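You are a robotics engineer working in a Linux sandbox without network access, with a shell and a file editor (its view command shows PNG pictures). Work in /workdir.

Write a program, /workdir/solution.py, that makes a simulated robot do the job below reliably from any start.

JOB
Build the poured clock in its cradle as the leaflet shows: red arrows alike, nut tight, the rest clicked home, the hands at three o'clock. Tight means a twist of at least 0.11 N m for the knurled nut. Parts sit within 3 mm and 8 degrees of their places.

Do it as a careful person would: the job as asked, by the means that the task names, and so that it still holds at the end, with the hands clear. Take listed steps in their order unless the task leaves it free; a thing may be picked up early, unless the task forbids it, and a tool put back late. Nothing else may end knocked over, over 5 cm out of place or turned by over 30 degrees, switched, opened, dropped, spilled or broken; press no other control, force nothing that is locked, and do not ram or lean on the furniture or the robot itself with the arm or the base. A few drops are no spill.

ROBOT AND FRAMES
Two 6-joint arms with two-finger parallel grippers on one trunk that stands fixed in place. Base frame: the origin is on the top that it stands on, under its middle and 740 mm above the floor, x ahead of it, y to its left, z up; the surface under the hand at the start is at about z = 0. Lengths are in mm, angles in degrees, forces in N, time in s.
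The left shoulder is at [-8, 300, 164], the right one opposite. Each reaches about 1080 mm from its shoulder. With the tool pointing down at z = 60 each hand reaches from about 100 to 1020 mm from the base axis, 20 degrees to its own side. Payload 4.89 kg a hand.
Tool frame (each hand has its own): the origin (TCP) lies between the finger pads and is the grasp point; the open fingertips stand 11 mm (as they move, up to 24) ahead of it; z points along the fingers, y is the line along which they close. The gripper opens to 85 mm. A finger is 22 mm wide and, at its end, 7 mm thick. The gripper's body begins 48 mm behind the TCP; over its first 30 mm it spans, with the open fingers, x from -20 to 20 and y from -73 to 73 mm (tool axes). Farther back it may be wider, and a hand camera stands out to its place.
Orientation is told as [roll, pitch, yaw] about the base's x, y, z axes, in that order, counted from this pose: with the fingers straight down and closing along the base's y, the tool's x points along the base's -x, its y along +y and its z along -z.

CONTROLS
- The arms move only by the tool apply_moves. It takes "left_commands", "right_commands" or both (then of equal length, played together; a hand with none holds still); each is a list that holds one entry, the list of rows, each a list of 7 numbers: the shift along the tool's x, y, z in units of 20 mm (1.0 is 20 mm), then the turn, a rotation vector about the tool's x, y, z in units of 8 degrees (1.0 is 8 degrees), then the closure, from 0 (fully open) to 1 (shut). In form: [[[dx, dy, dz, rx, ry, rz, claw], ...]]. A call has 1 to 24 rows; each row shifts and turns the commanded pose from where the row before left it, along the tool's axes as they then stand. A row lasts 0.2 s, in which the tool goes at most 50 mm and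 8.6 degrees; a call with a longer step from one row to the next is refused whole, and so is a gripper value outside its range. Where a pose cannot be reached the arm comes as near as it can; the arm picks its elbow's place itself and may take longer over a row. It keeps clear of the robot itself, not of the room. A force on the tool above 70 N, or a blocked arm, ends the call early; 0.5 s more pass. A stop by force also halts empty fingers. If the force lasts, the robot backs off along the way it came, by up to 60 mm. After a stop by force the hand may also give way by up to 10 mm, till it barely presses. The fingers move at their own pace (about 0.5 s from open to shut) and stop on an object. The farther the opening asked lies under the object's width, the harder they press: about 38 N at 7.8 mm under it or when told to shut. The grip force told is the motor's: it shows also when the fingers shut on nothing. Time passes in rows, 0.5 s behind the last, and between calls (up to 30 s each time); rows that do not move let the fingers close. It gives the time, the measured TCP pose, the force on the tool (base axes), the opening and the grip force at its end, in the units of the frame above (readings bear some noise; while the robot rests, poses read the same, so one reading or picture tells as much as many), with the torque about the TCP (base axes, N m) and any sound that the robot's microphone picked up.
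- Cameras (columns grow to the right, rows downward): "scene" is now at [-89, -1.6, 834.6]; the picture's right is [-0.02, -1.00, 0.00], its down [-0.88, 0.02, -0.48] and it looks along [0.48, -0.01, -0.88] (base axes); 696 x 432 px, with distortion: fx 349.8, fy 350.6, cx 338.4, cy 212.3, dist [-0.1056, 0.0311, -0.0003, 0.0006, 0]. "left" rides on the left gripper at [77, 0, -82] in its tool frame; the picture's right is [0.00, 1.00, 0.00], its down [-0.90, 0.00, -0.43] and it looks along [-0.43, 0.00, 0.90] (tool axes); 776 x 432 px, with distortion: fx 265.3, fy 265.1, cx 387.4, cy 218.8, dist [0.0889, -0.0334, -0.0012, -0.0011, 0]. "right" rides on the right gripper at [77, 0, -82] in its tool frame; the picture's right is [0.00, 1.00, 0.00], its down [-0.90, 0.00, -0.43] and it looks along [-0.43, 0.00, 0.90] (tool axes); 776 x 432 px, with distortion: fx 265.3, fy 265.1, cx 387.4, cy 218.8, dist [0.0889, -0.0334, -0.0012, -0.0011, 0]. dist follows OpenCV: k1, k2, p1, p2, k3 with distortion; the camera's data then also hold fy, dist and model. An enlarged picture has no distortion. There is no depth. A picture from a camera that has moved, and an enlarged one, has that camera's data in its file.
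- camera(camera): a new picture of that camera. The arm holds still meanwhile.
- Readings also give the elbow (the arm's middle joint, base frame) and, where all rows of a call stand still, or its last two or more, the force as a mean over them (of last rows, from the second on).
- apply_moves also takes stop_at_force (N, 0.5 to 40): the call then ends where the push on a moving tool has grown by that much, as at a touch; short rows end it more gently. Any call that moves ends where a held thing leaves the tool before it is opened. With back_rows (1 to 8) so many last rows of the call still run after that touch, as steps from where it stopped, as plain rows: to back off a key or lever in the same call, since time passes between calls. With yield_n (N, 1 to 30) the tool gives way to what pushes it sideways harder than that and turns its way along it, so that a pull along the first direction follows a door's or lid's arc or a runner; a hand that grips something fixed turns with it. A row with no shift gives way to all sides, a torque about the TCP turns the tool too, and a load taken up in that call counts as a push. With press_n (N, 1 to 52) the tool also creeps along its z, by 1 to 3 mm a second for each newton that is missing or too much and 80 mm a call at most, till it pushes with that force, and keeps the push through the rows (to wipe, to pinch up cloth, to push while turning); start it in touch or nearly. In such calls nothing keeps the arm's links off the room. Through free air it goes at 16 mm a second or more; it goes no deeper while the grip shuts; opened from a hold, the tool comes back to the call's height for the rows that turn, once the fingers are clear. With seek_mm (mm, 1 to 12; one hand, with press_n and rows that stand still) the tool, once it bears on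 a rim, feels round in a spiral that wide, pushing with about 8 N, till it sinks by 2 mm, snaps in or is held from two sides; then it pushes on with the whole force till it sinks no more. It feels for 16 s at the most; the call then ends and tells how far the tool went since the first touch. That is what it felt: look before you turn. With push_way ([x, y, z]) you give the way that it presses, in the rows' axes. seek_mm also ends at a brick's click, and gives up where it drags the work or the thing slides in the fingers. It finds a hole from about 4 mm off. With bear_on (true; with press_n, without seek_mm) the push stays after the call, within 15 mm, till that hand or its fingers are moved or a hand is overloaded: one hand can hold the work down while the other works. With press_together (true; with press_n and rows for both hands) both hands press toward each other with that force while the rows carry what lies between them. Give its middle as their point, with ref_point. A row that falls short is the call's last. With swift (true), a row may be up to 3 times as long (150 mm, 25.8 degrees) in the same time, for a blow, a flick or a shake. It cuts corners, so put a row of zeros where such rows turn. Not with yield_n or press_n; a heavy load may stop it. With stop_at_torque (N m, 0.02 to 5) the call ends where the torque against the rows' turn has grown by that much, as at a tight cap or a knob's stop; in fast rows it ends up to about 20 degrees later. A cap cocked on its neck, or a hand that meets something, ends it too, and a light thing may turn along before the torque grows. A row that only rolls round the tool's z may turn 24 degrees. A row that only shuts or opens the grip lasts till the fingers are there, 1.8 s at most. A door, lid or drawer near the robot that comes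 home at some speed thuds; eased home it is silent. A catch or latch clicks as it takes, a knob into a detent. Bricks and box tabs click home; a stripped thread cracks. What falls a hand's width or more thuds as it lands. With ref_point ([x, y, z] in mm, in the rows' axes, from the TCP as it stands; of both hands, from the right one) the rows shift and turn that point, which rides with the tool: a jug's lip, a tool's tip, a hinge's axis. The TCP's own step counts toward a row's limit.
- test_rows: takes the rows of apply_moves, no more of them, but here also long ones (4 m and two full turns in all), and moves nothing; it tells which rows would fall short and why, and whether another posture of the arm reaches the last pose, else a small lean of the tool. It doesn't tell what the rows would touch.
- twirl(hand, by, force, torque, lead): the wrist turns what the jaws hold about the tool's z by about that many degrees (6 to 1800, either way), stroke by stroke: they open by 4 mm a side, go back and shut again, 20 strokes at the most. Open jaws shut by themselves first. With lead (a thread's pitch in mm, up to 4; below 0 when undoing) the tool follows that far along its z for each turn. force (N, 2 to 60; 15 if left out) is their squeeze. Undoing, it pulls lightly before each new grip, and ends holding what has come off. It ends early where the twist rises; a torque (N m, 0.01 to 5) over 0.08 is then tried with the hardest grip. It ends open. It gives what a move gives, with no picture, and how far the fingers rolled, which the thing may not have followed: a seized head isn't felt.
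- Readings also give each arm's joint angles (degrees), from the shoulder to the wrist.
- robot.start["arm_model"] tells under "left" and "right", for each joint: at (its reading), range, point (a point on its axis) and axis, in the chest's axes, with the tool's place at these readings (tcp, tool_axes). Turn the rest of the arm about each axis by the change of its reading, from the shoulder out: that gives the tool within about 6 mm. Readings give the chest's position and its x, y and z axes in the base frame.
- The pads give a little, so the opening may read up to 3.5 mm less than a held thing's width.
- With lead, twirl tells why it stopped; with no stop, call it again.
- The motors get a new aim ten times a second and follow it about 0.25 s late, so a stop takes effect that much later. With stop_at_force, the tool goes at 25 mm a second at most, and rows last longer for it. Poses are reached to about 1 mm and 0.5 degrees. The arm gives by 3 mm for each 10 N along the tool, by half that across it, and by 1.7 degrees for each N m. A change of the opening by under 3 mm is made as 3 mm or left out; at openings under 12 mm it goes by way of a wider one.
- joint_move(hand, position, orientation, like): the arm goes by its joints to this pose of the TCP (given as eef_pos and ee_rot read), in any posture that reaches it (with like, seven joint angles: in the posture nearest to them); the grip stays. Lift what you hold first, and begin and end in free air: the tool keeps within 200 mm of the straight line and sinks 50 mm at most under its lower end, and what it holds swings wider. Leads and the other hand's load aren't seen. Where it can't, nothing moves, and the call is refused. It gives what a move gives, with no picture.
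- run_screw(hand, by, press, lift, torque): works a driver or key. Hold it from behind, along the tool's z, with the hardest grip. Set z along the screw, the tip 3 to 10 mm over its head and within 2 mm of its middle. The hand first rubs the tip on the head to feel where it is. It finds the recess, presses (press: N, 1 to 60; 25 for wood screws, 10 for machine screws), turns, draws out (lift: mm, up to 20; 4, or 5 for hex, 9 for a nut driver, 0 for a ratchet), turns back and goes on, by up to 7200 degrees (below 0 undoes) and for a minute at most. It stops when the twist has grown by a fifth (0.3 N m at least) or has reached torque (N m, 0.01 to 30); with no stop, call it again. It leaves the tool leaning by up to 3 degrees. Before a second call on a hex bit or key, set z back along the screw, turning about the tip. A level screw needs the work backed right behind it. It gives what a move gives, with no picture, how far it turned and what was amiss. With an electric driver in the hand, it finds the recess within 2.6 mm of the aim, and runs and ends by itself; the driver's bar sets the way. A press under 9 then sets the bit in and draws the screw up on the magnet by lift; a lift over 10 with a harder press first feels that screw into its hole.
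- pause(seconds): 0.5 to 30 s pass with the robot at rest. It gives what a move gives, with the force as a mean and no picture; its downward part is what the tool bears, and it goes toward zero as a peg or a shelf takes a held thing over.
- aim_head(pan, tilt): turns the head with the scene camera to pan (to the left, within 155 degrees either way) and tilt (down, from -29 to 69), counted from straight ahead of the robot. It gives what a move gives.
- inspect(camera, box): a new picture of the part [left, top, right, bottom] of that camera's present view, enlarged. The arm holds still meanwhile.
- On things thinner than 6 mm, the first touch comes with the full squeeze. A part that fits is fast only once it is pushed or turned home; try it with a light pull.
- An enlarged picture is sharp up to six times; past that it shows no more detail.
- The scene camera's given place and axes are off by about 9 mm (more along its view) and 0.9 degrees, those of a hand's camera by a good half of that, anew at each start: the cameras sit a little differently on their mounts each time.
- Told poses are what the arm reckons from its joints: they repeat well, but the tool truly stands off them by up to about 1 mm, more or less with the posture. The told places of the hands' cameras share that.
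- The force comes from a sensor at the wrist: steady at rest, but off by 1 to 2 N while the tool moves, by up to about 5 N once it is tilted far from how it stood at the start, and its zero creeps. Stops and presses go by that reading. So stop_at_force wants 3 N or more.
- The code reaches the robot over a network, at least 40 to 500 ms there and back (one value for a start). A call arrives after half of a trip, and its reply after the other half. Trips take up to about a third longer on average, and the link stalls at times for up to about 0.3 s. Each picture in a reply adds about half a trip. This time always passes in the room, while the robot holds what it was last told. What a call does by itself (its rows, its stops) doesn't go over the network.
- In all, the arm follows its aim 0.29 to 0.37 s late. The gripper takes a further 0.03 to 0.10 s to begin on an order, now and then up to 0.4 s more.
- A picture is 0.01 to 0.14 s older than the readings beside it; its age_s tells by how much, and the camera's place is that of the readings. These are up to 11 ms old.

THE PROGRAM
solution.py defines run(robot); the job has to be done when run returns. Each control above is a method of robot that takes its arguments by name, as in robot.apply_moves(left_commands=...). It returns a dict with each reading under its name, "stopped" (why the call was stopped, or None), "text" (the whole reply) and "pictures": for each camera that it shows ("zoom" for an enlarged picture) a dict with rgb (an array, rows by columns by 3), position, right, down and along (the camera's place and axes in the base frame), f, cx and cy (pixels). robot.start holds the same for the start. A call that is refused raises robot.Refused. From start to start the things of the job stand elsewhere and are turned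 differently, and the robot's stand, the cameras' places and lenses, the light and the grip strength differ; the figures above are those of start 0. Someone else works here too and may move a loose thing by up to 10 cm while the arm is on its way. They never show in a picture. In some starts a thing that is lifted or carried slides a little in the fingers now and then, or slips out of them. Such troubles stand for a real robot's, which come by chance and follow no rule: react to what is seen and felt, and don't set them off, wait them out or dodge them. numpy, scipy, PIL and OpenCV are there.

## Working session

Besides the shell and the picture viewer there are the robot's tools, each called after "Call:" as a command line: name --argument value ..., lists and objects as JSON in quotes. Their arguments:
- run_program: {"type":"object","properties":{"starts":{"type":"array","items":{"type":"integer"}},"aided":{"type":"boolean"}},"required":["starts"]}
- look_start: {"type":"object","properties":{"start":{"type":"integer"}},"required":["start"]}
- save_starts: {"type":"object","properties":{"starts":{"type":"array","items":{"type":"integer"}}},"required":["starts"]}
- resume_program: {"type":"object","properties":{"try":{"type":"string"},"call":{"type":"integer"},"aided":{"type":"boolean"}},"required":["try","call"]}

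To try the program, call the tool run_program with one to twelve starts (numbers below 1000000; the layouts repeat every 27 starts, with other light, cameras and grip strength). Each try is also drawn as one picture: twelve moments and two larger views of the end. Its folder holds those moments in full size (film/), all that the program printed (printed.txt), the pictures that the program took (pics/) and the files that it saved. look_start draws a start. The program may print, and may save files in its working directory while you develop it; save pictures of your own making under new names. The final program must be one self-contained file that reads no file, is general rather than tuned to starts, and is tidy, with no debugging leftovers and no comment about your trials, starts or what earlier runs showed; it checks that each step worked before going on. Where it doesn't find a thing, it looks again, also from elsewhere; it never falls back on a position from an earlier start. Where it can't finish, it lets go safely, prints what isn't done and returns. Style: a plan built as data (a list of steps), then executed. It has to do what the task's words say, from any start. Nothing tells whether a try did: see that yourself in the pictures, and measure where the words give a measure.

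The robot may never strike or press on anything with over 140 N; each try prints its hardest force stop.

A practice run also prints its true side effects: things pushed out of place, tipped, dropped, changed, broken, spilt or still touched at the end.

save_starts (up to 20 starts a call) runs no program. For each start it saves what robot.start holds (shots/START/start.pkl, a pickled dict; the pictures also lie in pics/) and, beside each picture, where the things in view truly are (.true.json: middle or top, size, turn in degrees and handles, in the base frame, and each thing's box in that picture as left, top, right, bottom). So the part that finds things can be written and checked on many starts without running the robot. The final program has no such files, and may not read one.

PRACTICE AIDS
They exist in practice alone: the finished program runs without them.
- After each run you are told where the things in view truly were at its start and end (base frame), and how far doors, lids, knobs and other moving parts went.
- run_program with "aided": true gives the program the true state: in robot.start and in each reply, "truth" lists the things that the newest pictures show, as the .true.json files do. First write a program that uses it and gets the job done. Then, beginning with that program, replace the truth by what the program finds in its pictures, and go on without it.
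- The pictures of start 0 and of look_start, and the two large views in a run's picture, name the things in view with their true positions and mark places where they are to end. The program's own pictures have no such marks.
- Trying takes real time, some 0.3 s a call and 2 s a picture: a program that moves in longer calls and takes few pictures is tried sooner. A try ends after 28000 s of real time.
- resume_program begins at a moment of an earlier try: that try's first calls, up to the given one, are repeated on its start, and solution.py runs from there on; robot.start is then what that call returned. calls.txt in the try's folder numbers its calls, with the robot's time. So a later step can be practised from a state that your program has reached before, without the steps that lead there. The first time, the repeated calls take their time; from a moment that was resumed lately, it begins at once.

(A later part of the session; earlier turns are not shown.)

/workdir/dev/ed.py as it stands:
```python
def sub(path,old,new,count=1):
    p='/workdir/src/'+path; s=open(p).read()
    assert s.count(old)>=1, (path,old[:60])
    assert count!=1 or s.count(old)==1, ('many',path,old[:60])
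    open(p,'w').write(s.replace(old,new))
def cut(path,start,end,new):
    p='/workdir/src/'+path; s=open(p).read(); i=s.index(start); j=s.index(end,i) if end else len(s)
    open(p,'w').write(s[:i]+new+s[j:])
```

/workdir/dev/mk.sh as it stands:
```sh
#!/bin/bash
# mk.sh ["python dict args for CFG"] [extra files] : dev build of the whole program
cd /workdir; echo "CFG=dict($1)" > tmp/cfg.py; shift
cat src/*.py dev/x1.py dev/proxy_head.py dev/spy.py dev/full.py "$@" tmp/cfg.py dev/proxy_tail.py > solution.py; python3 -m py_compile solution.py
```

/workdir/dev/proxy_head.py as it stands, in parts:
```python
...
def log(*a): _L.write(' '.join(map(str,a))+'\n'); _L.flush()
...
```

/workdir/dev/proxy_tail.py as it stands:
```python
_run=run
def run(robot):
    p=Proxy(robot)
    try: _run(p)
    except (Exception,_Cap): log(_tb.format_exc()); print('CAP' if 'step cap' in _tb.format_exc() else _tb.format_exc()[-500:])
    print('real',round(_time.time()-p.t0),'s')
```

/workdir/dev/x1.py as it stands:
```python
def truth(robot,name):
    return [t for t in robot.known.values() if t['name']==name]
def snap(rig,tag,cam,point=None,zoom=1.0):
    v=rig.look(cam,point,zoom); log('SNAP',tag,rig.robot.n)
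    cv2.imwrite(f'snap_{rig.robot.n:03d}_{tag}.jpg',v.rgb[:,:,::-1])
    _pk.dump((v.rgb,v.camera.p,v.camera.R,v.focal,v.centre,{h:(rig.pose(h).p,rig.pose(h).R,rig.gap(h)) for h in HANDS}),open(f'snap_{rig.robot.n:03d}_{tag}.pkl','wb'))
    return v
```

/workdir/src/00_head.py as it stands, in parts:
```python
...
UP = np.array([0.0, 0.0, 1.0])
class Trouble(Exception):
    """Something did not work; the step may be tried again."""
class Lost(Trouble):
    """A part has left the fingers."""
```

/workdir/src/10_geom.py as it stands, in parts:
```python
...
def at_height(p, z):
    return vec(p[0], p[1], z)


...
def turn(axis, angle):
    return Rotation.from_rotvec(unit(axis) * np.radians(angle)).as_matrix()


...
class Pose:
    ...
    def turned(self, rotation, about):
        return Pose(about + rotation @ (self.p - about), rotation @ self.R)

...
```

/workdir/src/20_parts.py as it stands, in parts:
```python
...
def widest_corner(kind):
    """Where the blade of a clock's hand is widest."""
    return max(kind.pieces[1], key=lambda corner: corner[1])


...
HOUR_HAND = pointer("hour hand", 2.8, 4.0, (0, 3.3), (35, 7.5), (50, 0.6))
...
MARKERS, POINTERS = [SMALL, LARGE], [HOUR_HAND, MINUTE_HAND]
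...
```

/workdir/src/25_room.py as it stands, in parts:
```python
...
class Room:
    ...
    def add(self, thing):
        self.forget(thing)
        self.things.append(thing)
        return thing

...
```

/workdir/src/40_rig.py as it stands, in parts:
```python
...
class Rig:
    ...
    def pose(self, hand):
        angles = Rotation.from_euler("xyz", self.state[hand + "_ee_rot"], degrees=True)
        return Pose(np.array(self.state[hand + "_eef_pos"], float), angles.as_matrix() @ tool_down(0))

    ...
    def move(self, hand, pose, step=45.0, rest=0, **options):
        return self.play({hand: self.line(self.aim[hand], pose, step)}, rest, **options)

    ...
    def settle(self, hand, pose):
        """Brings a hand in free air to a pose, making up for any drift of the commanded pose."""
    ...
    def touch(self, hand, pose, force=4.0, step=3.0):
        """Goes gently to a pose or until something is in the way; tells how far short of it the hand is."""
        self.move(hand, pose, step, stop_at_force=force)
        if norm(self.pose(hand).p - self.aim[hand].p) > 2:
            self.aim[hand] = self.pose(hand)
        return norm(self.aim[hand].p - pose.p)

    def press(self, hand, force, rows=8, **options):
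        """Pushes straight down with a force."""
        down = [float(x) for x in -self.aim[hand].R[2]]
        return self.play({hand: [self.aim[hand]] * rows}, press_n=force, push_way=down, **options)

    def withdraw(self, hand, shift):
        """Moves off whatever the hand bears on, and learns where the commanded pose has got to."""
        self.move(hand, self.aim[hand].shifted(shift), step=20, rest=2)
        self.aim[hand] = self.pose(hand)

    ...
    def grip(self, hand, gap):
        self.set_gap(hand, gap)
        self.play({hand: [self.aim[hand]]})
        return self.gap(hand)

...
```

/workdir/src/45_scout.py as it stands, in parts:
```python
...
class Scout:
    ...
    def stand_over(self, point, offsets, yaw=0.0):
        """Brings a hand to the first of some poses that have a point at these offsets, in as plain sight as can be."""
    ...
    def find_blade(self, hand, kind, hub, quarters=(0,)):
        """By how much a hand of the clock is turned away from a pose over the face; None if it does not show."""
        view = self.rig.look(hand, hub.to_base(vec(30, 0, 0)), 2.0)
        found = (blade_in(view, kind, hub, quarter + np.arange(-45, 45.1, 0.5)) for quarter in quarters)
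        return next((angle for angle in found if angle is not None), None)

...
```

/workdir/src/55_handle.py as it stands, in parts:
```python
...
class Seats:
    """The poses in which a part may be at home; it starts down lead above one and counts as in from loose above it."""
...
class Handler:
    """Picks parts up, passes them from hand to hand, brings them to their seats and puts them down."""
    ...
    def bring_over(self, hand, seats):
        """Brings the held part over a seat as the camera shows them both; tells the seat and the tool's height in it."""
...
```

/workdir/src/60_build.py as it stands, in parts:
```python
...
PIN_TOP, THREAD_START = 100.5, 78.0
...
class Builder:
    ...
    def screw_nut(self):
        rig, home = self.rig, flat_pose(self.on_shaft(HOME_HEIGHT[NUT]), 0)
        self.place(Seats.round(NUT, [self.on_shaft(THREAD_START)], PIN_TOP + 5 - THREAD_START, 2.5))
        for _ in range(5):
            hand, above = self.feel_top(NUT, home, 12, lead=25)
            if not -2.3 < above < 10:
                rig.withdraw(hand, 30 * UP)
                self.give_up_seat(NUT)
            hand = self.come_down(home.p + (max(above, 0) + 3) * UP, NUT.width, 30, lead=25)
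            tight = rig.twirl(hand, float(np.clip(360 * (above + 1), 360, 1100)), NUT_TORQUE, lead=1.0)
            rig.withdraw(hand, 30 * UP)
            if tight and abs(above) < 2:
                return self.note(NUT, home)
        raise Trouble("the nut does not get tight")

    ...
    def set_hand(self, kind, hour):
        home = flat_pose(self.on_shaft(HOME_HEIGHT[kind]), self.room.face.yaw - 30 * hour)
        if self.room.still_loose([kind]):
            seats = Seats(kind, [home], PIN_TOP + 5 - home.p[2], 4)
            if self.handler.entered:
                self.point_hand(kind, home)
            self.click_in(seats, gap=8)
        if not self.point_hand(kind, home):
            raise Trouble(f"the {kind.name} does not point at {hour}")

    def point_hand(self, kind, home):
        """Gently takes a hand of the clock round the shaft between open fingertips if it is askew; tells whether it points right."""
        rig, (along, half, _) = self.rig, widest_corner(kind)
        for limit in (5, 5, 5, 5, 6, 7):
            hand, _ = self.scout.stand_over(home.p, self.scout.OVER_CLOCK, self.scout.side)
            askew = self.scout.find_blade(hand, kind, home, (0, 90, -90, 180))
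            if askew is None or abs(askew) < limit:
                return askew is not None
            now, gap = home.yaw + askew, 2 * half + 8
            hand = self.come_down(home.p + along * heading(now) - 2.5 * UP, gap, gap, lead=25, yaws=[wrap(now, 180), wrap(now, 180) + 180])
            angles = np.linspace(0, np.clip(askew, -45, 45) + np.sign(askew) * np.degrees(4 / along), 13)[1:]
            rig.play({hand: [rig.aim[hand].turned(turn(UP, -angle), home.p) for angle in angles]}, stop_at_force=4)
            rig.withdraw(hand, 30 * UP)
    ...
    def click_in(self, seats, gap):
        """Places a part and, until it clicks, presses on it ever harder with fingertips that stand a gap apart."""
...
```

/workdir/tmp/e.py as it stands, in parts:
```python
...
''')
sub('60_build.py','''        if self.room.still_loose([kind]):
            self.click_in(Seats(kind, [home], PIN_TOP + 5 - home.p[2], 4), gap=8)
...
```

```bash
cd /workdir && n=$(grep -n "TWIST" runs/046_start123/log.txt | head -1 | cut -d: -f1); sed -n "$n,$((n+75))p" runs/046_start123/log.txt | cut -c1-260
```

```text
!! TWIST 18
445 apply t=984.5  R5 p[309.5 60.4 131.5] r[0.1 0.1 109.7] F[0.2 -0.1 0.5] g16.0/44 
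446 apply t=987.0 {'stop_at_force': 4.0} R9 p[310.4 60.8 114.3] r[0.1 0.1 109.7] F[0.3 -0.1 1.1] g16.0/44 stopped in row 9 (right hand): the force on the tool changed by as much as was asked; the commanded pose now lies on the row's line, as far along as the t
447 apply t=990.9 {'press_n': 9, 'push_way': [-0.003599578283983498, -2.4129147345009034e-08, 0.9999935214971029], 'seek_mm': 4} R4 p[309.4 59.7 107.2] r[-0.2 0.1 109.7] F[-0.8 -0.7 7.1] g16.0/44 the right tool went since the first touch: [-1.1, -1.2, -6.8]|he
448 apply t=991.9 {'stop_at_force': 4.0} R1 p[309.5 59.7 107.2] r[-0.2 0.1 109.7] F[0.2 -0.5 3.1] g16.0/44 
449 apply t=993.0  R1 p[309.4 59.7 106.1] r[-0.2 0.1 109.7] F[0.5 -0.2 1.1] g24.8/0 
450 apply t=994.6  R4 p[309.4 59.3 141.4] r[-0.2 0.1 109.7] F[0.1 -0.4 -0.2] g24.8/0 
451 test_ t=  every row is in reach
452 apply t=1001.6  R24 p[343.6 -755.7 481.7] r[-0.2 0.3 0.2] F[0.7 0.2 -0.2] g24.8/0 
453 apply t=1005.2  R13 p[-125.2 -816.4 552.7] r[-0.3 0.0 0.2] F[0.6 -0.5 -0.1] g24.8/0 
454 test_ t=  every row is in reach
455 apply t=1011.0  L24 p[421.5 409.6 347.8] r[0.3 0.2 -0.2] F[-0.7 0.3 -0.8] g29.6/0 
456 apply t=1014.0  L11 p[353.3 59.0 249.4] r[0.1 0.2 -0.2] F[-0.1 -0.5 -0.7] g29.6/0 
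>> find_blade 
457 inspe t= {'camera': 'left'} 
<< find_blade 16.75 1s
458 test_ t=  every row is in reach
459 apply t=1015.7  L1 p[353.4 59.1 249.4] r[0.1 0.2 -0.2] F[-0.2 0.5 -0.8] g22.4/0 
460 apply t=1018.9  L12 p[319.3 26.5 126.0] r[-0.3 0.1 -72.0] F[0.0 -0.2 -1.2] g22.4/0 
461 apply t=1020.3  L3 p[320.2 26.5 128.1] r[0.2 -0.1 -71.5] F[-0.6 -0.3 -0.8] g22.4/0 
462 apply t=1021.8  L3 p[321.5 26.5 128.0] r[-0.3 0.1 -71.5] F[-0.7 -0.1 -0.6] g22.4/0 
463 apply t=1024.3 {'stop_at_force': 4.0} L9 p[321.4 27.1 103.2] r[-0.3 0.1 -71.5] F[0.3 -0.5 -0.8] g22.4/0 
464 apply t=1026.8 {'stop_at_force': 4} L12 p[315.4 25.7 102.8] r[0.1 0.1 -84.3] F[1.9 -0.8 -0.9] g22.8/2 stopped in row 9 (left hand): the force on the tool changed by as much as was asked; the commanded pose now lies on the row's line, as far along as the to
465 apply t=1028.4  L4 p[315.1 25.7 132.9] r[0.0 0.1 -84.2] F[-0.5 -0.1 -1.0] g22.4/0 
466 test_ t=  every row is in reach
467 apply t=1032.5  L14 p[355.5 59.2 251.8] r[-0.2 -0.2 -0.5] F[-0.1 -0.1 -1.0] g22.4/0 
>> find_blade 
468 inspe t= {'camera': 'left'} 
<< find_blade 15.0 1s
469 test_ t=  every row is in reach
470 apply t=1033.9  L1 p[355.5 59.2 251.7] r[-0.2 -0.2 -0.5] F[-0.3 -0.3 -1.2] g22.4/0 
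471 apply t=1037.3  L13 p[320.4 26.4 128.7] r[-0.2 -0.2 -73.5] F[-0.1 0.3 -0.8] g22.4/0 
472 apply t=1039.9 {'stop_at_force': 4.0} L9 p[320.5 26.5 103.7] r[-0.3 -0.2 -73.5] F[-0.4 0.2 -0.9] g22.4/0 
473 apply t=1042.1 {'stop_at_force': 4} L12 p[315.5 25.2 103.7] r[0.0 -0.3 -83.2] F[2.2 -0.2 -2.0] g22.8/1 stopped in row 8 (left hand): the force on the tool changed by as much as was asked; the commanded pose now lies on the row's line, as far along as the t
474 apply t=1043.8  L4 p[314.9 25.6 133.6] r[-0.1 -0.2 -83.2] F[0.1 -0.0 -1.2] g22.4/0 
475 test_ t=  every row is in reach
476 apply t=1047.9  L14 p[355.8 59.9 251.6] r[-0.1 0.2 -0.2] F[-0.3 0.2 -1.0] g22.4/0 
>> find_blade 
477 inspe t= {'camera': 'left'} 
<< find_blade 14.0 1s
478 test_ t=  every row is in reach
479 apply t=1049.3  L1 p[355.7 59.9 251.6] r[-0.1 0.2 -0.2] F[-0.3 -0.0 -1.3] g22.4/0 
480 apply t=1052.7  L13 p[319.6 26.0 128.1] r[-0.2 0.1 -74.2] F[-0.8 -0.2 -0.6] g22.4/0 
481 apply t=1055.3 {'stop_at_force': 4.0} L9 p[319.7 26.1 103.4] r[-0.2 0.1 -74.2] F[-0.5 -0.1 0.3] g22.4/0 
482 apply t=1057.6 {'stop_at_force': 4} L12 p[315.3 25.3 102.9] r[0.1 0.1 -85.4] F[2.3 0.0 -0.9] g22.8/1 stopped in row 8 (left hand): the force on the tool changed by as much as was asked; the commanded pose now lies on the row's line, as far along as the too
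483 apply t=1059.2  L4 p[315.1 24.8 133.2] r[0.1 0.1 -86.4] F[-0.3 0.4 -0.8] g22.4/0 
484 test_ t=  every row is in reach
485 apply t=1063.3  L14 p[355.4 60.3 251.4] r[-0.2 0.1 0.1] F[-0.5 0.2 -0.7] g22.4/0 
>> find_blade 
486 inspe t= {'camera': 'left'} 
<< find_blade 14.5 1s
487 test_ t=  every row is in reach
488 apply t=1064.8  L1 p[355.4 60.3 251.4] r[-0.2 0.1 0.0] F[-0.4 0.2 -0.8] g22.4/0 
489 apply t=1068.2  L13 p[319.9 26.1 128.1] r[-0.1 0.2 -73.6] F[0.1 0.3 -0.3] g22.4/0 
490 apply t=1070.8 {'stop_at_force': 4.0} L9 p[319.9 25.9 103.3] r[-0.1 0.2 -73.6] F[-0.5 -0.3 0.1] g22.4/0 
491 apply t=1072.9 {'stop_at_force': 4} L12 p[315.7 25.2 103.3] r[-0.1 -0.2 -81.6] F[1.0 0.1 -0.8] g22.8/0 stopped in row 7 (left hand): the force on the tool changed by as much as was asked; the commanded pose now lies on the row's line, as far along as the t
492 apply t=1074.5  L4 p[315.3 25.3 133.2] r[-0.1 -0.2 -81.6] F[-0.8 0.5 -0.8] g22.4/0 
493 test_ t=  every row is in reach
494 apply t=1078.7  L14 p[355.8 59.6 251.5] r[0.0 -0.2 -0.3] F[-0.6 0.0 -0.8] g22.4/0 
>> find_blade 
495 inspe t= {'camera': 'left'} 
<< find_blade 15.0 1s
496 test_ t=  every row is in reach
497 apply t=1080.1  L1 p[355.8 59.5 251.5] r[0.0 -0.2 -0.3] F[-0.5 0.1 -1.0] g22.4/0 
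498 apply t=1083.5  L13 p[320.8 26.7 128.4] r[0.1 0.2 -73.4] F[-0.5 -0.7 -0.3] g22.4/0 
499 apply t=1086.1 {'stop_at_force': 4.0} L9 p[321.1 26.5 103.4] r[0.0 0.2 -73.4] F[-0.2 -0.5 -0.1] g22.4/0 
500 apply t=1088.5 {'stop_at_force': 4} L12 p[315.1 25.4 103.5] r[0.5 0.2 -85.6] F[1.1 0.4 -0.8] g22.8/1 stopped in row 9 (left hand): the force on the tool changed by as much as was asked; the commanded pose now lies on the row's line, as far along as the too
501 apply t=1090.2  L4 p[315.1 25.3 133.5] r[0.4 0.1 -85.6] F[-0.5 -0.0 -0.8] g22.4/0 
502 test_ t=  every row is in reach
503 apply t=1094.3  L14 p[355.1 60.1 251.9] r[0.1 0.0 -0.2] F[-0.6 -0.6 -0.7] g22.4/0 
>> find_blade 
504 inspe t= {'camera': 'left'} 
<< find_blade 15.5 1s
505 test_ t=  every row is in reach
506 apply t=1095.7  L1 p[355.0 60.1 251.8] r[0.1 0.0 -0.2] F[-0.9 -0.7 -0.8] g22.4/0 
507 apply t=1099.1  L13 p[320.4 26.2 128.8] r[0.0 0.3 -72.7] F[0.1 -0.1 -0.4] g22.4/0 
```

```bash
cd /workdir && cat src/45_scout.py; grep -n "def blade_in" -A28 src/34_find.py; grep -n "def widest_corner" -A8 src/*.py; grep -n "def still_loose" -B2 -A12 src/25_room.py
```

```text
# ---------------------------------------------------------------- looking for things

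class Scout:
    """Takes the hand cameras round the table and keeps the model of the room up to date."""

    HIGH = [vec(10, 0, 245)]
    OVER_CLOCK = [vec(45, 0, 170)]
    ASKANCE = [vec(25, 0, 110)]
    CLOSE = [vec(25, -50, 100), vec(25, 50, 100)]

    def __init__(self, rig):
        self.rig = rig
        self.room = None
        self.rounds = self.vain_searches = 0
        self.side = 0.0
        self.leads = []
        self.nothing_at = []

    def overview(self, tilt):
        """A picture of the table from the head, with the arms out of its way."""
        rig = self.rig
        for hand in HANDS:
            rig.park(hand)
        rig.call("aim_head", pan=0, tilt=tilt)
        rig.lens["scene"] = View.of(rig.call("camera", camera="scene")["pictures"]["scene"])
        return rig.look("scene", vec(330, 0, 0), 1.7)

    def spot_fixtures(self):
        """The rack's rough pose and the cradle's rough centre, as the head sees them."""
        for tilt in (64, 58, 69):
            view = self.overview(tilt)
            if rack := rack_in(view, flat_pose(vec(300, -100, RACK_TOP), 0), (220, 380), 1.4)[0]:
                centre = cradle_in(view, flat_pose(at_height(rack.to_base(vec(30, 230, 0)), PLATE_TOP), 0), 190)
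                if centre is not None:
                    return Pose(at_height(rack.p, RACK_TOP), rack.R), centre
        raise Trouble("the rack and the cradle do not both show")

    def find_fixtures(self):
        """Measures rack and cradle, and on the way how the hand cameras truly sit."""
        rack, centre = self.spot_fixtures()
        rig, sightings = self.rig, []
        rig.tall = Room(rack, flat_pose(at_height(centre, 0), rack.yaw), []).tall
        for hand in HANDS:
            rig.park(OTHER[hand])
            sightings += self.sight_rack(hand, rack)
        mounts, rack = adjust_mounts(sightings, rack)
        rig.correction.update(mounts)
        self.room = Room(rack, flat_pose(at_height(centre, 0), rack.yaw), rig.arms.values())
        cradles = []
        for yaw in (90, -90, 0, 180):
            hand, _ = self.stand_over(at_height(centre, 50), self.OVER_CLOCK, yaw)
            cradles += filter(None, [cradle_from(rig.look(hand, centre, 1.2), centre)])
            if len(cradles) == 2:
                self.room = Room(rack, between(*cradles, 0.5), rig.arms.values())
                return self.find_leaflet()
        raise Trouble("the cradle does not show clearly")

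    def find_leaflet(self):
        """Narrows the space that is kept clear for the leaflet to where it truly stands."""
        rig, room = self.rig, self.room
        around = flat_pose(room.cradle.to_base(vec(190, -25, 0)), room.cradle.yaw)
        for back, aside in ((135, 0), (190, 40), (100, -40)):
            hand, _ = self.stand_over(around.to_base(vec(-back, aside, 75)), self.OVER_CLOCK)
            if foot := leaflet_in(rig.look(hand, around.p, 1.1), around):
                room.leaflet = leaflet_at(foot, LEAFLET_HALF + 6)
                break
        rig.tall = room.tall

    def sight_rack(self, hand, rack):
        sightings = []
        for yaw, pitch, height in ((90, 0, 135), (0, 0, 110), (0, 20, 140), (-90, 0, 135), (-180, 0, 110),
                                   (-45, 0, 120), (45, 20, 150), (135, -20, 120), (-135, 20, 150)):
            pose = holding(vec(45, 0, height), rack.p, tool_axes(yaw * SIDE[hand], pitch))
            path = len(sightings) < 5 and self.rig.arms[hand].can_take(pose) and self.rig.route(hand, pose)
            if path:
                self.rig.follow(hand, path, rest=2)
                view = self.rig.look(hand, rack.p, 1.7)
                holes = rack_sighting(view, rack)
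                sightings += [(hand, view, *holes)] if holes else []
        if len(sightings) < 3:
            raise Trouble(f"the {hand} camera does not see the rack's holes")
        return sightings

    def stand_over(self, point, offsets, yaw=0.0):
        """Brings a hand to the first of some poses that have a point at these offsets, in as plain sight as can be."""
        rig, choices = self.rig, []
        for (rank, hand), pitch, swing in product(enumerate(rig.by_nearness(point)), (0, 20, 40, -20, -36), range(-180, 180, 30)):
            poses = [holding(offset, point, tool_axes(yaw + swing, pitch)) for offset in offsets]
            hidden = max(self.room.hidden(rig.camera_at(hand, pose).camera.p, point + circle(5, 6)) for pose in poses)
            choices.append((1500 * hidden + 350 * rank + max(3.5 * pitch, -10 * pitch) + abs(swing), hand, poses))
        choices.sort(key=lambda choice: choice[0])
        for _, hand, poses in islice((choice for choice in choices if self.suits(*choice[1:])), 16):
            rig.park(OTHER[hand])
            if path := rig.route(hand, poses[0], poses[1:]):
                rig.follow(hand, path, rest=2)
                return hand, poses
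        raise Trouble(f"no camera gets a view of {point.round()}")

    def suits(self, hand, poses):
        solids, points = self.room.walls + [self.room.table], hand_skin(round(self.rig.gap(hand)), 10)
        return all(self.rig.reaches(hand, pose, solids) and clearance(solids, pose.to_base(points)).min() > 15 for pose in poses)

    def find_face(self):
        """Measures the face where it was last seen, else wherever it is near the cradle."""
        room = self.room
        places = [room.face.p] if room.face else []
        places += [room.cradle.to_base(vec(x, y, FACE_TOP)) for x, y in ((20, 260), (-120, 330), (60, 420), (0, 0), (-120, -150), (60, -250))]
        for place, yaw in product(places, (0, -60)):
            known = room.face is not None and place is room.face.p
            hand, _ = self.stand_over(place, self.OVER_CLOCK, yaw)
            view = self.rig.look(hand, place, 1.3 if known else 1.0)
            rough = face_in(view, flat_pose(place, 0), 130 if known else 240, 1.0 if known else 1.3)
            if rough is None:
                continue
            if apart(rough.p, place) > 25 or not known:
                hand, _ = self.stand_over(rough.p, self.OVER_CLOCK, yaw)
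                view = self.rig.look(hand, rough.p, 1.3)
            face, rings = face_from_rings([view], rough)
            if rings >= 6 and (face := by_arrow(view, face)):
                room.face = face
                return face
        raise Trouble("the face is nowhere to be seen")

    def find_face_by_markers(self):
        """Measures the face in the cradle by its four large markers."""
        hand, _ = self.stand_over(self.room.face.p, self.OVER_CLOCK, self.side)
        face = face_from_markers(self.rig.look(hand, self.room.face.p, 1.3), self.room.face)
        if face is None:
            raise Trouble("the large markers do not all show in their places")
        self.room.shift_face(face)
        return face

    def find_socket(self, hand, point):
        """Where a socket is now, as the face can turn a little on the shaft and with the movement in its nest."""
        face, ring = self.room.face, ring_near(self.rig.look(hand, point, 3.0), flat_pose(point, 0))
        if ring is None:
            return point
        self.room.shift_face(face.turned(turn(UP, bearing(ring - face.p) - bearing(point - face.p)), face.p))
        return ring

    def find_blade(self, hand, kind, hub, quarters=(0,)):
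        """By how much a hand of the clock is turned away from a pose over the face; None if it does not show."""
        view = self.rig.look(hand, hub.to_base(vec(30, 0, 0)), 2.0)
        found = (blade_in(view, kind, hub, quarter + np.arange(-45, 45.1, 0.5)) for quarter in quarters)
        return next((angle for angle in found if angle is not None), None)

    def scan(self, hand, centre, zoom, reach=400.0, faintest=0.5):
        """Brings the list of loose parts up to date for what a hand's camera sees from where it is."""
        rig, room = self.rig, self.room
        view, own = rig.look(hand, centre, zoom), [Solid.box(rig.pose(hand), *spans) for spans in fingers(rig.gap(hand))]
        on_face = centre[2] > FACE_TOP - 3
        sweep = Sweep.of_face(view, room, own) if on_face else Sweep.of_table(view, centre, room, own)
        room.things = [thing for thing in room.things if not sweep.misses(thing)]
        for thing in room.things:
            sweep.hide(thing.solids)
        for blobs in sweep.blobs(faintest):
            point, kinds = blobs[0].point, room.still_loose([kind for blob in blobs for kind in blob.kinds])
            if not kinds or not room.within(point) or apart(point, centre) > reach:
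                continue
            size = 2 * max(kind.reach for kind in kinds) + 45
            close = rig.look(hand, point, np.clip(1.63 * norm(point - view.camera.p) / size, 1, 6))
            for blob in blobs:
                if thing := identify(room, [close], blob, 0.025 * min(self.vain_searches, 2)):
                    room.add(thing)
                    sweep.hide(thing.solids)
                    break

    def survey_spots(self):
        """Places to look at, one round over the table; each round looks from another side and between the last."""
        cradle, odd = self.room.cradle.p, self.rounds % 2
        rows = [(cradle[0] + 90 - 60 * odd, (130, -110, -380)), (cradle[0] - 120 - 60 * odd, (-380, -110, 130))]
        spots = [vec(x, cradle[1] + y + (130 * odd if y > 0 else -60 * odd), 0) for x, ys in rows for y in ys]
        return spots + [vec(50 - 50 * odd, 170, 0), vec(50 - 50 * odd, -170, 0)]

    def survey(self, done=lambda: False):
        """Goes once round the table, or until what is wanted has turned up."""
        yaw, spots = (0, 100, -100, 180)[self.rounds % 4], self.survey_spots()
        self.rounds += not done()
        for spot in sorted(spots, key=lambda spot: self.rig.by_nearness(spot)[0]):
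            if done():
                return
            try:
                hand, _ = self.stand_over(spot, self.HIGH, yaw)
            except Trouble:
                continue
            self.scan(hand, spot, 1.4)

    def look_round(self, point, yaws):
        """Scans a place from several sides."""
        for yaw in yaws:
            with suppress(Trouble):
                hand, _ = self.stand_over(at_height(point, max(point[2], 50)), self.OVER_CLOCK, yaw)
                self.scan(hand, point, 1.2)

    def look_under_face(self, done):
        """Scans the cradle's plate slantwise between the posts, until what is wanted has turned up."""
        for angle in range(15, 360, 60):
            spot = self.room.cradle.to_base(62 * heading(angle) + (PLATE_TOP + 6) * UP)
            with suppress(Trouble):
                if not done():
                    self.scan(self.stand_over(spot, self.ASKANCE, angle + 180)[0], spot, 2.2, 70, faintest=0.25)

    def examine(self, thing):
        """Looks closely from two sides at a part and at what lies round it; None if it is not there."""
        rig, room, middle = self.rig, self.room, thing.middle
        long = thing.kind not in SMALL_KINDS
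        side = self.side + 110 * self.letdowns(thing)
        hand, poses = self.stand_over(middle, [offset + long * 30 * UP for offset in self.CLOSE], side)
        zoom = 2.2 if long else 4.0
        views = [rig.look(hand, middle, zoom)]
        rig.move(hand, poses[1], rest=2)
        views.append(rig.look(hand, middle, zoom))
        room.forget(thing)
        kinds = [MOVEMENT] if thing.kind is MOVEMENT else POINTERS if long else SMALL_KINDS
        blob = Blob(middle, kinds, thing.pose.yaw + np.arange(-8, 9, 4) if kinds is POINTERS else None)
        mirrors_table = thing.kind.colour == "silver" and thing.foot < RACK_TOP
        found = identify(room, views[::-1], blob, 0.14 if mirrors_table else 0.04 + 0.05 * min(self.letdowns(thing), 2))
        if found:
            room.add(found)
        else:
            self.nothing_at.append(middle)
        self.scan(hand, middle, 1.2, thing.kind.reach + 70 if found else 400)
        return found and room.add(found)

    def letdowns(self, thing):
        """How often a close look or the fingers have found nothing where a part now seems to be."""
        return sum(norm(point - thing.middle) < 10 for point in self.nothing_at)

    def still_there(self, hand, thing):
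        """Whether a hand's camera sees a part where it was measured, or at least cannot tell."""
        kind, view = thing.kind, self.rig.look(hand, thing.middle, 4.0 if thing.kind in SMALL_KINDS else 2.0)
        if self.room.hidden(view.camera.p, thing.middle + circle(3, 4)):
            return True
        patch = Patch(view, thing.middle, kind.reach + 8, 0.28 * max(1.0, kind.reach / 25), kind)
        fit, pose = refine(kind, thing.pose, [patch], vec(2, 2, 0.3, 1, 1, 10))
        return fit > 0.7 * thing.fit and norm(pose.to_base(kind.middle) - thing.middle) < 2

    def each(self, wanted):
        """Yields the wanted ones of the parts that are known, one after the other and freshly measured."""
        done = []
        for _ in range(16):
            things = [thing for thing in self.room.things
                      if wanted(thing) and thing not in done and self.letdowns(thing) < 3 + self.vain_searches]
            if not things:
                return
            done.append(min(things, key=lambda thing: (self.letdowns(thing), thing.sure, -thing.fit)))
            try:
                done.append(self.examine(done[-1]))
            except Trouble:
                continue
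            if done[-1] and wanted(done[-1]):
                yield done[-1]

    def search(self, kind):
        """Looks for a part of a kind: where one was lost, among those that may have been mistaken, then all round."""
        def known():
            return any(thing.kind is kind and not self.letdowns(thing) for thing in self.room.things)

        if self.vain_searches >= 12 and not known():
            raise Trouble(f"no {kind.name} is to be seen anywhere")
        while self.leads and not known():
            lead = self.leads.pop()
            for place in [at_height(lead, 0), self.room.face.p][::1 if apart(lead, self.room.face.p) > FACE_RADIUS else -1]:
                self.look_round(place, (yaw for yaw in (self.side, self.side + 150) if not known()))
        if not known():
            list(self.each(lambda thing: not thing.sure and thing.kind.colour == kind.colour and not known()))
        self.survey(known)
        self.look_round(self.room.face.p, [self.side] * (not known()))
        if apart(self.room.face.p, self.room.cradle.p) < 20:
            self.look_under_face(known)
        if not known():
            self.vain_searches += 1
            ledges = [thing.pose.to_base(vec(x, 0, 7)) for thing in self.room.pointers for x in (0, 36) if kind is WASHER]
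            self.room.things += [Thing(kind, flat_pose(ledge, 0)) for ledge in ledges]


src/20_parts.py:55:def widest_corner(kind):
src/20_parts.py-56-    """Where the blade of a clock's hand is widest."""
src/20_parts.py-57-    return max(kind.pieces[1], key=lambda corner: corner[1])
src/20_parts.py-58-
src/20_parts.py-59-
src/20_parts.py-60-SMALL = marker("small marker", "silver", 6.5, (90, 0, 180, 60), 8)
src/20_parts.py-61-LARGE = marker("large marker", "gold", 9.0, (0, 90, 180, 45), 4)
src/20_parts.py-62-NUT = Kind("nut", "gold", [lathe((9.8, 0), (9.8, 8))], [(4.2, 8, 1), (9.8, 8, 1), (4.2, 0, -1)], 20, 8, (0, 90))
src/20_parts.py-63-WASHER = Kind("washer", "silver", [lathe((12, 0), (12, 3))], [(4.2, 3, 1), (12, 3, 1)], 24, 3, (0, 22, 38))
157-        self.things = [other for other in self.things if self.still_loose([other.kind])]
158-
159:    def still_loose(self, kinds):
160-        """Those of some kinds of which not all parts are in the clock yet."""
161-        return [kind for kind in kinds if sum(thing.kind is kind for thing in self.fitted) < kind.count]
162-
163-    @property
164-    def complete(self):
165-        """Whether every part of the kit has been seen or fitted."""
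166-        return all(sum(thing.kind is kind for thing in self.things + self.fitted) >= kind.count for kind in KIT)
167-
168-    def within(self, point):
169-        """Whether a point lies in the part of the table where the job's parts can be."""
170-        x, y, _ = self.cradle.to_local(point)
171-        return point[0] > -90 and x < 260 and -600 < y < 480
```

```bash
cd /workdir && cat > tmp/x.py <<'EOF'
from ed import *
sub('60_build.py','''            seats = Seats(kind, [home], PIN_TOP + 5 - home.p[2], 4)
            if self.handler.entered:
                self.point_hand(kind, home)
            self.click_in(seats, gap=8)
        if not self.point_hand(kind, home):
            raise Trouble(f"the {kind.name} does not point at {hour}")

    def point_hand(self, kind, home):
        """Gently takes a hand of the clock round the shaft between open fingertips if it is askew; tells whether it points right."""
        rig, (along, half, _) = self.rig, widest_corner(kind)
        for limit in (5, 5, 5, 5, 6, 7):
            hand, _ = self.scout.stand_over(home.p, self.scout.OVER_CLOCK, self.scout.side)
            askew = self.scout.find_blade(hand, kind, home, (0, 90, -90, 180))
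            if askew is None or abs(askew) < limit:
                return askew is not None
''','''            if self.handler.entered:
                self.point_hand(kind, home)
            self.click_in(Seats(kind, [home], PIN_TOP + 5 - home.p[2], 4), gap=8)
        if abs(self.askew(kind, home)) > 8:
            raise Trouble(f"the {kind.name} does not point at {hour}")

    def askew(self, kind, home, quarters=(0,)):
        """By how much a hand of the clock is seen to be turned away from its home."""
        hand, _ = self.scout.stand_over(home.p, self.scout.OVER_CLOCK, self.scout.side)
        return self.scout.find_blade(hand, kind, home, quarters) or 0

    def point_hand(self, kind, home):
        """Takes a hand of the clock that has fallen on the shaft askew gently round it, between open fingertips."""
        rig, (along, half, _) = self.rig, widest_corner(kind)
        for limit in (3, 3, 3, 3, 4, 5, 6):
            if abs(askew := self.askew(kind, home, (0, 90, -90, 180))) < limit:
                return
''')
sub('60_build.py','''            rig.withdraw(hand, 30 * UP)
        return False
''','''            rig.withdraw(hand, 30 * UP)
''')
EOF
dev/py ../tmp/x.py; grep -n "def set_hand" -A32 src/60_build.py; grep -n "def blade_in" -A28 src/*.py; sed -n 40,74p src/20_parts.py
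```

```text
99:    def set_hand(self, kind, hour):
100-        home = flat_pose(self.on_shaft(HOME_HEIGHT[kind]), self.room.face.yaw - 30 * hour)
101-        if self.room.still_loose([kind]):
102-            if self.handler.entered:
103-                self.point_hand(kind, home)
104-            self.click_in(Seats(kind, [home], PIN_TOP + 5 - home.p[2], 4), gap=8)
105-        if abs(self.askew(kind, home)) > 8:
106-            raise Trouble(f"the {kind.name} does not point at {hour}")
107-
108-    def askew(self, kind, home, quarters=(0,)):
109-        """By how much a hand of the clock is seen to be turned away from its home."""
110-        hand, _ = self.scout.stand_over(home.p, self.scout.OVER_CLOCK, self.scout.side)
111-        return self.scout.find_blade(hand, kind, home, quarters) or 0
112-
113-    def point_hand(self, kind, home):
114-        """Takes a hand of the clock that has fallen on the shaft askew gently round it, between open fingertips."""
115-        rig, (along, half, _) = self.rig, widest_corner(kind)
116-        for limit in (3, 3, 3, 3, 4, 5, 6):
117-            if abs(askew := self.askew(kind, home, (0, 90, -90, 180))) < limit:
118-                return
119-            now, gap = home.yaw + askew, 2 * half + 8
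120-            hand = self.come_down(home.p + along * heading(now) - 2.5 * UP, gap, gap, lead=25, yaws=[wrap(now, 180), wrap(now, 180) + 180])
121-            angles = np.linspace(0, np.clip(askew, -45, 45) + np.sign(askew) * np.degrees(4 / along), 13)[1:]
122-            rig.play({hand: [rig.aim[hand].turned(turn(UP, -angle), home.p) for angle in angles]}, stop_at_force=4)
123-            rig.withdraw(hand, 30 * UP)
124-
125-    def set_cap(self):
126-        self.click_in(Seats.round(CAP, [self.on_shaft(HOME_HEIGHT[CAP])], 10, 2.6), gap=0)
127-
128-    def stand_back(self):
129-        for hand in HANDS:
130-            self.rig.park(hand)
131-
src/35_spot.py:64:def blade_in(view, kind, hub, angles):
src/35_spot.py-65-    """By which of some angles the white blade of a clock's hand is turned away from the x of its hub's frame, or None."""
src/35_spot.py-66-    corners = kind.pieces[1][3::4]
src/35_spot.py-67-    along = np.arange(16, corners[-1, 0] - 3)
src/35_spot.py-68-    edge = np.column_stack([along, np.interp(along, *corners[:, :2].T), np.full(len(along), 2)])
src/35_spot.py-69-
src/35_spot.py-70-    def whiteness(angle, wider):
src/35_spot.py-71-        points = np.concatenate([(edge + (0, wider, 0)) * (1, side, 1) for side in (-1, 1)])
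src/35_spot.py-72-        return shades(view.sample(flat_pose(hub.p, hub.yaw + angle).to_base(points))) @ (2, 0, -1)
src/35_spot.py-73-
src/35_spot.py-74-    scores = np.array([np.tanh((whiteness(angle, -1.5) - whiteness(angle, 1.5)) / 0.15).mean() for angle in angles])
src/35_spot.py-75-    return float(angles[scores > 0.9 * scores.max()].mean()) if scores.max() > 0.6 else None
src/35_spot.py-76-
src/35_spot.py-77-
src/35_spot.py-78-# ---------------------------------------------------------------- finding the loose parts
src/35_spot.py-79-
src/35_spot.py-80-LEAST_FIT = {SMALL: 0.42, HOUR_HAND: 0.38, MINUTE_HAND: 0.38, MOVEMENT: 0.42, WASHER: 0.66}
src/35_spot.py-81-
src/35_spot.py-82-
src/35_spot.py-83-def covered(plan, view, solids, margin):
src/35_spot.py-84-    """Where solids stand in front of a plan's plane."""
src/35_spot.py-85-    mask = np.zeros(plan.seen.shape, np.uint8)
src/35_spot.py-86-    for solid in solids:
src/35_spot.py-87-        corners = solid.corners
src/35_spot.py-88-        corners[:, 2] = np.minimum(corners[:, 2], view.camera.p[2] - 20)
src/35_spot.py-89-        pixels = plan.pixel(view.on_level(corners, plan.frame.p[2]))[:, ::-1]
src/35_spot.py-90-        cv2.fillConvexPoly(mask, cv2.convexHull(pixels.round().astype(np.int32)), 1)
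src/35_spot.py-91-    return cv2.distanceTransform(1 - mask, cv2.DIST_L2, 3) <= margin / plan.step
src/35_spot.py-92-
        return float(np.linalg.norm(self.points - self.middle, axis=1).max())


def marker(name, colour, radius, tilts, count):
    pieces = [lathe((radius, 0), (radius, 8.1), (radius - 1.4, 9.5)), lathe((3, 0), (3, -6), (2, -PEG))]
    rims = [(radius - 1.4, 9.5, 1), (radius, 0, -1), (2.5, 0.5 - PEG, -1)]
    return Kind(name, colour, pieces, rims, 2 * radius, 9.5, tilts, count=count)


def pointer(name, hole, tail, *blade):
    pieces = [lathe((8, 0), (8, 6.5)), slab(2, *blade), slab(2, (-18, tail), (0, tail))]
    rims = [(8, 6.5, 1), (hole, 6.5, 1), (hole, 0, -1)]
    return Kind(name, "white", pieces, rims, 16, 6.5, (0, 180, 65, -65, 100, -100), symmetry=1)


def widest_corner(kind):
    """Where the blade of a clock's hand is widest."""
    return max(kind.pieces[1], key=lambda corner: corner[1])


SMALL = marker("small marker", "silver", 6.5, (90, 0, 180, 60), 8)
LARGE = marker("large marker", "gold", 9.0, (0, 90, 180, 45), 4)
NUT = Kind("nut", "gold", [lathe((9.8, 0), (9.8, 8))], [(4.2, 8, 1), (9.8, 8, 1), (4.2, 0, -1)], 20, 8, (0, 90))
WASHER = Kind("washer", "silver", [lathe((12, 0), (12, 3))], [(4.2, 3, 1), (12, 3, 1)], 24, 3, (0, 22, 38))
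CAP = Kind("cap", "gold", [lathe((6, 0), (6, 6), (5.5, 7.6), (4.2, 8.9), (2.2, 9.7), (0.1, 10))], [(1.8, 0, -1), (6, 0, -1)], 12, 10, (0, 90, 180))
HOUR_HAND = pointer("hour hand", 2.8, 4.0, (0, 3.3), (35, 7.5), (50, 0.6))
MINUTE_HAND = pointer("minute hand", 1.8, 3.6, (0, 3.2), (50, 5.5), (70, 0.8))
MOVEMENT = Kind("movement", "black", [slab(16, (-28, 27), (-27, 28), (27, 28), (28, 27)), lathe((3.9, 16), (3.9, 38)),
                                      lathe((2.6, 38), (2.6, 45)), lathe((1.7, 45), (1.7, 56.5))], [], 56, 16, (0, 90, 123), symmetry=4)
STRANGER = Kind("other kit's cap", "gold", [lathe((8, 0), (8, 7), (7.3, 9), (5.6, 10.6), (3, 11.6), (0.1, 12))], [], 16, 12, (0,))
MARKERS, POINTERS = [SMALL, LARGE], [HOUR_HAND, MINUTE_HAND]
SMALL_KINDS = [*MARKERS, NUT, WASHER, CAP, STRANGER]
KIT = [MOVEMENT, WASHER, NUT, *MARKERS, *POINTERS, CAP]
```

```bash
cd /workdir && cat > dev/twist.py <<'EOF'
# ---- dev: lets the pointers fall on the shaft askew to practise turning them
_insert=Handler.insert; _TW=set()
def _twisted(self,hand,seats):
    if seats.kind not in POINTERS or seats.kind.name in _TW: return _insert(self,hand,seats)
    _TW.add(seats.kind.name); rig=self.rig
    self.entered,h=self.bring_over(hand,seats)
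    a=25 if seats.kind is HOUR_HAND else 50
    goal=rig.aim[hand].turned(turn(UP,a),self.entered.p)
    log('!! TWIST',a); rig.move(hand,goal,rest=2); rig.settle(hand,goal); rig.clicked=False
    rig.touch(hand,Pose(at_height(goal.p,h+5),goal.R))
    if rig.pose(hand).p[2]-h>9: rig.press(hand,4,rows=4,seek_mm=4)
    log('!! above',rig.pose(hand).p[2]-h,rig.clicked)
    rig.grip(hand,25); raise Lost('let go')
Handler.insert=_twisted
EOF
ls runs/046_start123/cp_*; dev/mk.sh "cap=700,patch=short_plan,drops={},resume='/workdir/runs/046_start123/cp_420.pkl'" dev/drop.py dev/twist.py; grep -n "^42[01]\b" runs/046_start123/calls.txt | cut -c1-150
```

```text
runs/046_start123/cp_0.pkl
runs/046_start123/cp_150.pkl
runs/046_start123/cp_237.pkl
runs/046_start123/cp_265.pkl
runs/046_start123/cp_304.pkl
runs/046_start123/cp_335.pkl
runs/046_start123/cp_417.pkl
runs/046_start123/cp_420.pkl
420:420 931.6 s inspect
421:421 932.6 s test_rows
```

Call:
resume_program --try "046_start123" --call 420

```text
start 123: the program ran to its end; ended at 1624 s after 316 calls; force stops 0; side effects: none; picture: runs/047_start123/film.png
truly, at the start (base frame, mm): clock movement middle [99.0, 118.0, 28.0], turned 110.0 degrees; poured clock face middle [299.0, 334.0, 65.0], turned -66.0 degrees; dial washer middle [362.0, -215.0, 14.0], turned -94.0 degrees; knurled nut middle [211.0, -290.0, 8.0], turned 74.0 degrees; large hour marker middle [75.0, -220.0, 8.0], turned 77.0 degrees; large hour marker middle [355.0, 37.0, 17.0], turned 75.0 degrees; large hour marker middle [452.0, -23.0, 8.0], turned 117.0 degrees; large hour marker middle [173.0, 0.0, 8.0], turned 154.0 degrees; small hour marker middle [285.0, 119.0, 16.0], turned 101.0 degrees; small hour marker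 middle [381.0, -284.0, 7.0], turned 66.0 degrees; small hour marker middle [502.0, -224.0, 7.0], turned -24.0 degrees; small hour marker middle [91.0, -106.0, 7.0], turned 40.0 degrees; small hour marker middle [206.0, -43.0, 7.0], turned -177.0 degrees; small hour marker middle [169.0, -68.0, 7.0], turned -167.0 degrees; small hour marker middle [189.0, 121.0, 7.0], turned -150.0 degrees; short hour hand middle [364.0, -131.0, 15.0], turned -88.0 degrees
truly, at the end (base frame, mm): poured clock face middle [309.0, 60.0, 64.0], turned -90.0 degrees; dial washer middle [309.0, 60.0, 70.0], turned -97.0 degrees; knurled nut middle [309.0, 60.0, 76.0], turned 27.0 degrees; large hour marker middle [75.0, -220.0, 8.0], turned 77.0 degrees; large hour marker middle [209.0, 200.0, 8.0], turned 76.0 degrees; large hour marker middle [452.0, -23.0, 8.0], turned 117.0 degrees; large hour marker middle [173.0, 0.0, 8.0], turned 154.0 degrees; small hour marker middle [430.0, 183.0, 7.0], turned 91.0 degrees; small hour marker middle [381.0, -284.0, 7.0], turned 66.0 degrees; small hour marker middle [502.0, -224.0, 7.0], turned -24.0 degrees; small hour marker middle [91.0, -106.0, 7.0], turned 40.0 degrees; small hour marker middle [116.0, -295.0, 7.0], turned -70.0 degrees; small hour marker middle [206.0, -43.0, 7.0], turned -177.0 degrees; small hour marker middle [169.0, -68.0, 7.0], turned -167.0 degrees; small hour marker middle [189.0, 121.0, 7.0], turned -150.0 degrees; short hour hand middle [310.0, 44.0, 85.0], turned -88.0 degrees
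4  DONE
real 657 s
```

```bash
cd /workdir; grep -E "^.{0,30}(!!|STEP|<< find_blade|<< feel_top)|heard" runs/047_start123/log.txt | cut -c1-140 | head -50
```

```text
STEP 7 420 click the hour hand on, pointing at three real0 cpu1
<< find_blade 0.25 1s
!! TWIST 25
!! above 6.281344428834984 False
!! click the hour hand on, pointing at three: let go
<< find_blade 27.5 1s
<< find_blade 2.5 1s
<< feel_top 0.5 6s
473 apply t=1045.5 {'press_n': 20, 'push_way': [8.776925103048419e-20, 7.451063503803015e-20, 1.0000000000000002]} L10 p[311.2 58.9 112.2] r
<< find_blade 2.25 1s
STEP 8 477 click the minute hand on, pointing at twelve real118 cpu16
<< find_blade -0.25 1s
!! TWIST 50
!! above 3.2080170981822107 False
!! click the minute hand on, pointing at twelve: let go
<< find_blade -86.5 1s
<< find_blade -85.5 1s
<< find_blade -85.25 1s
<< find_blade -84.5 1s
<< find_blade -85.25 1s
<< find_blade -85.0 1s
<< find_blade -84.75 1s
<< feel_top -2.8 4s
<< feel_top -2.9 3s
!! click the minute hand on, pointing at twelve: the minute hand is not in its seat
<< find_blade -1.0 1s
687 apply t=1511.4 {'press_n': 14, 'push_way': [-0.01221700083524717, -0.0, 0.9999253696604521]} L8 p[309.0 59.7 114.3] r[0.0 0.8 -178.2] F[
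<< find_blade -0.5 1s
STEP 9 693 click the cap on real559 cpu80
723 apply t=1592.4 {'press_n': 14, 'push_way': [0.010397816489687158, 0.010340031419224458, 0.9998924788008439]} L8 p[308.0 59.3 121.5] r[-0
STEP 10 726 take the hands clear real639 cpu86
```

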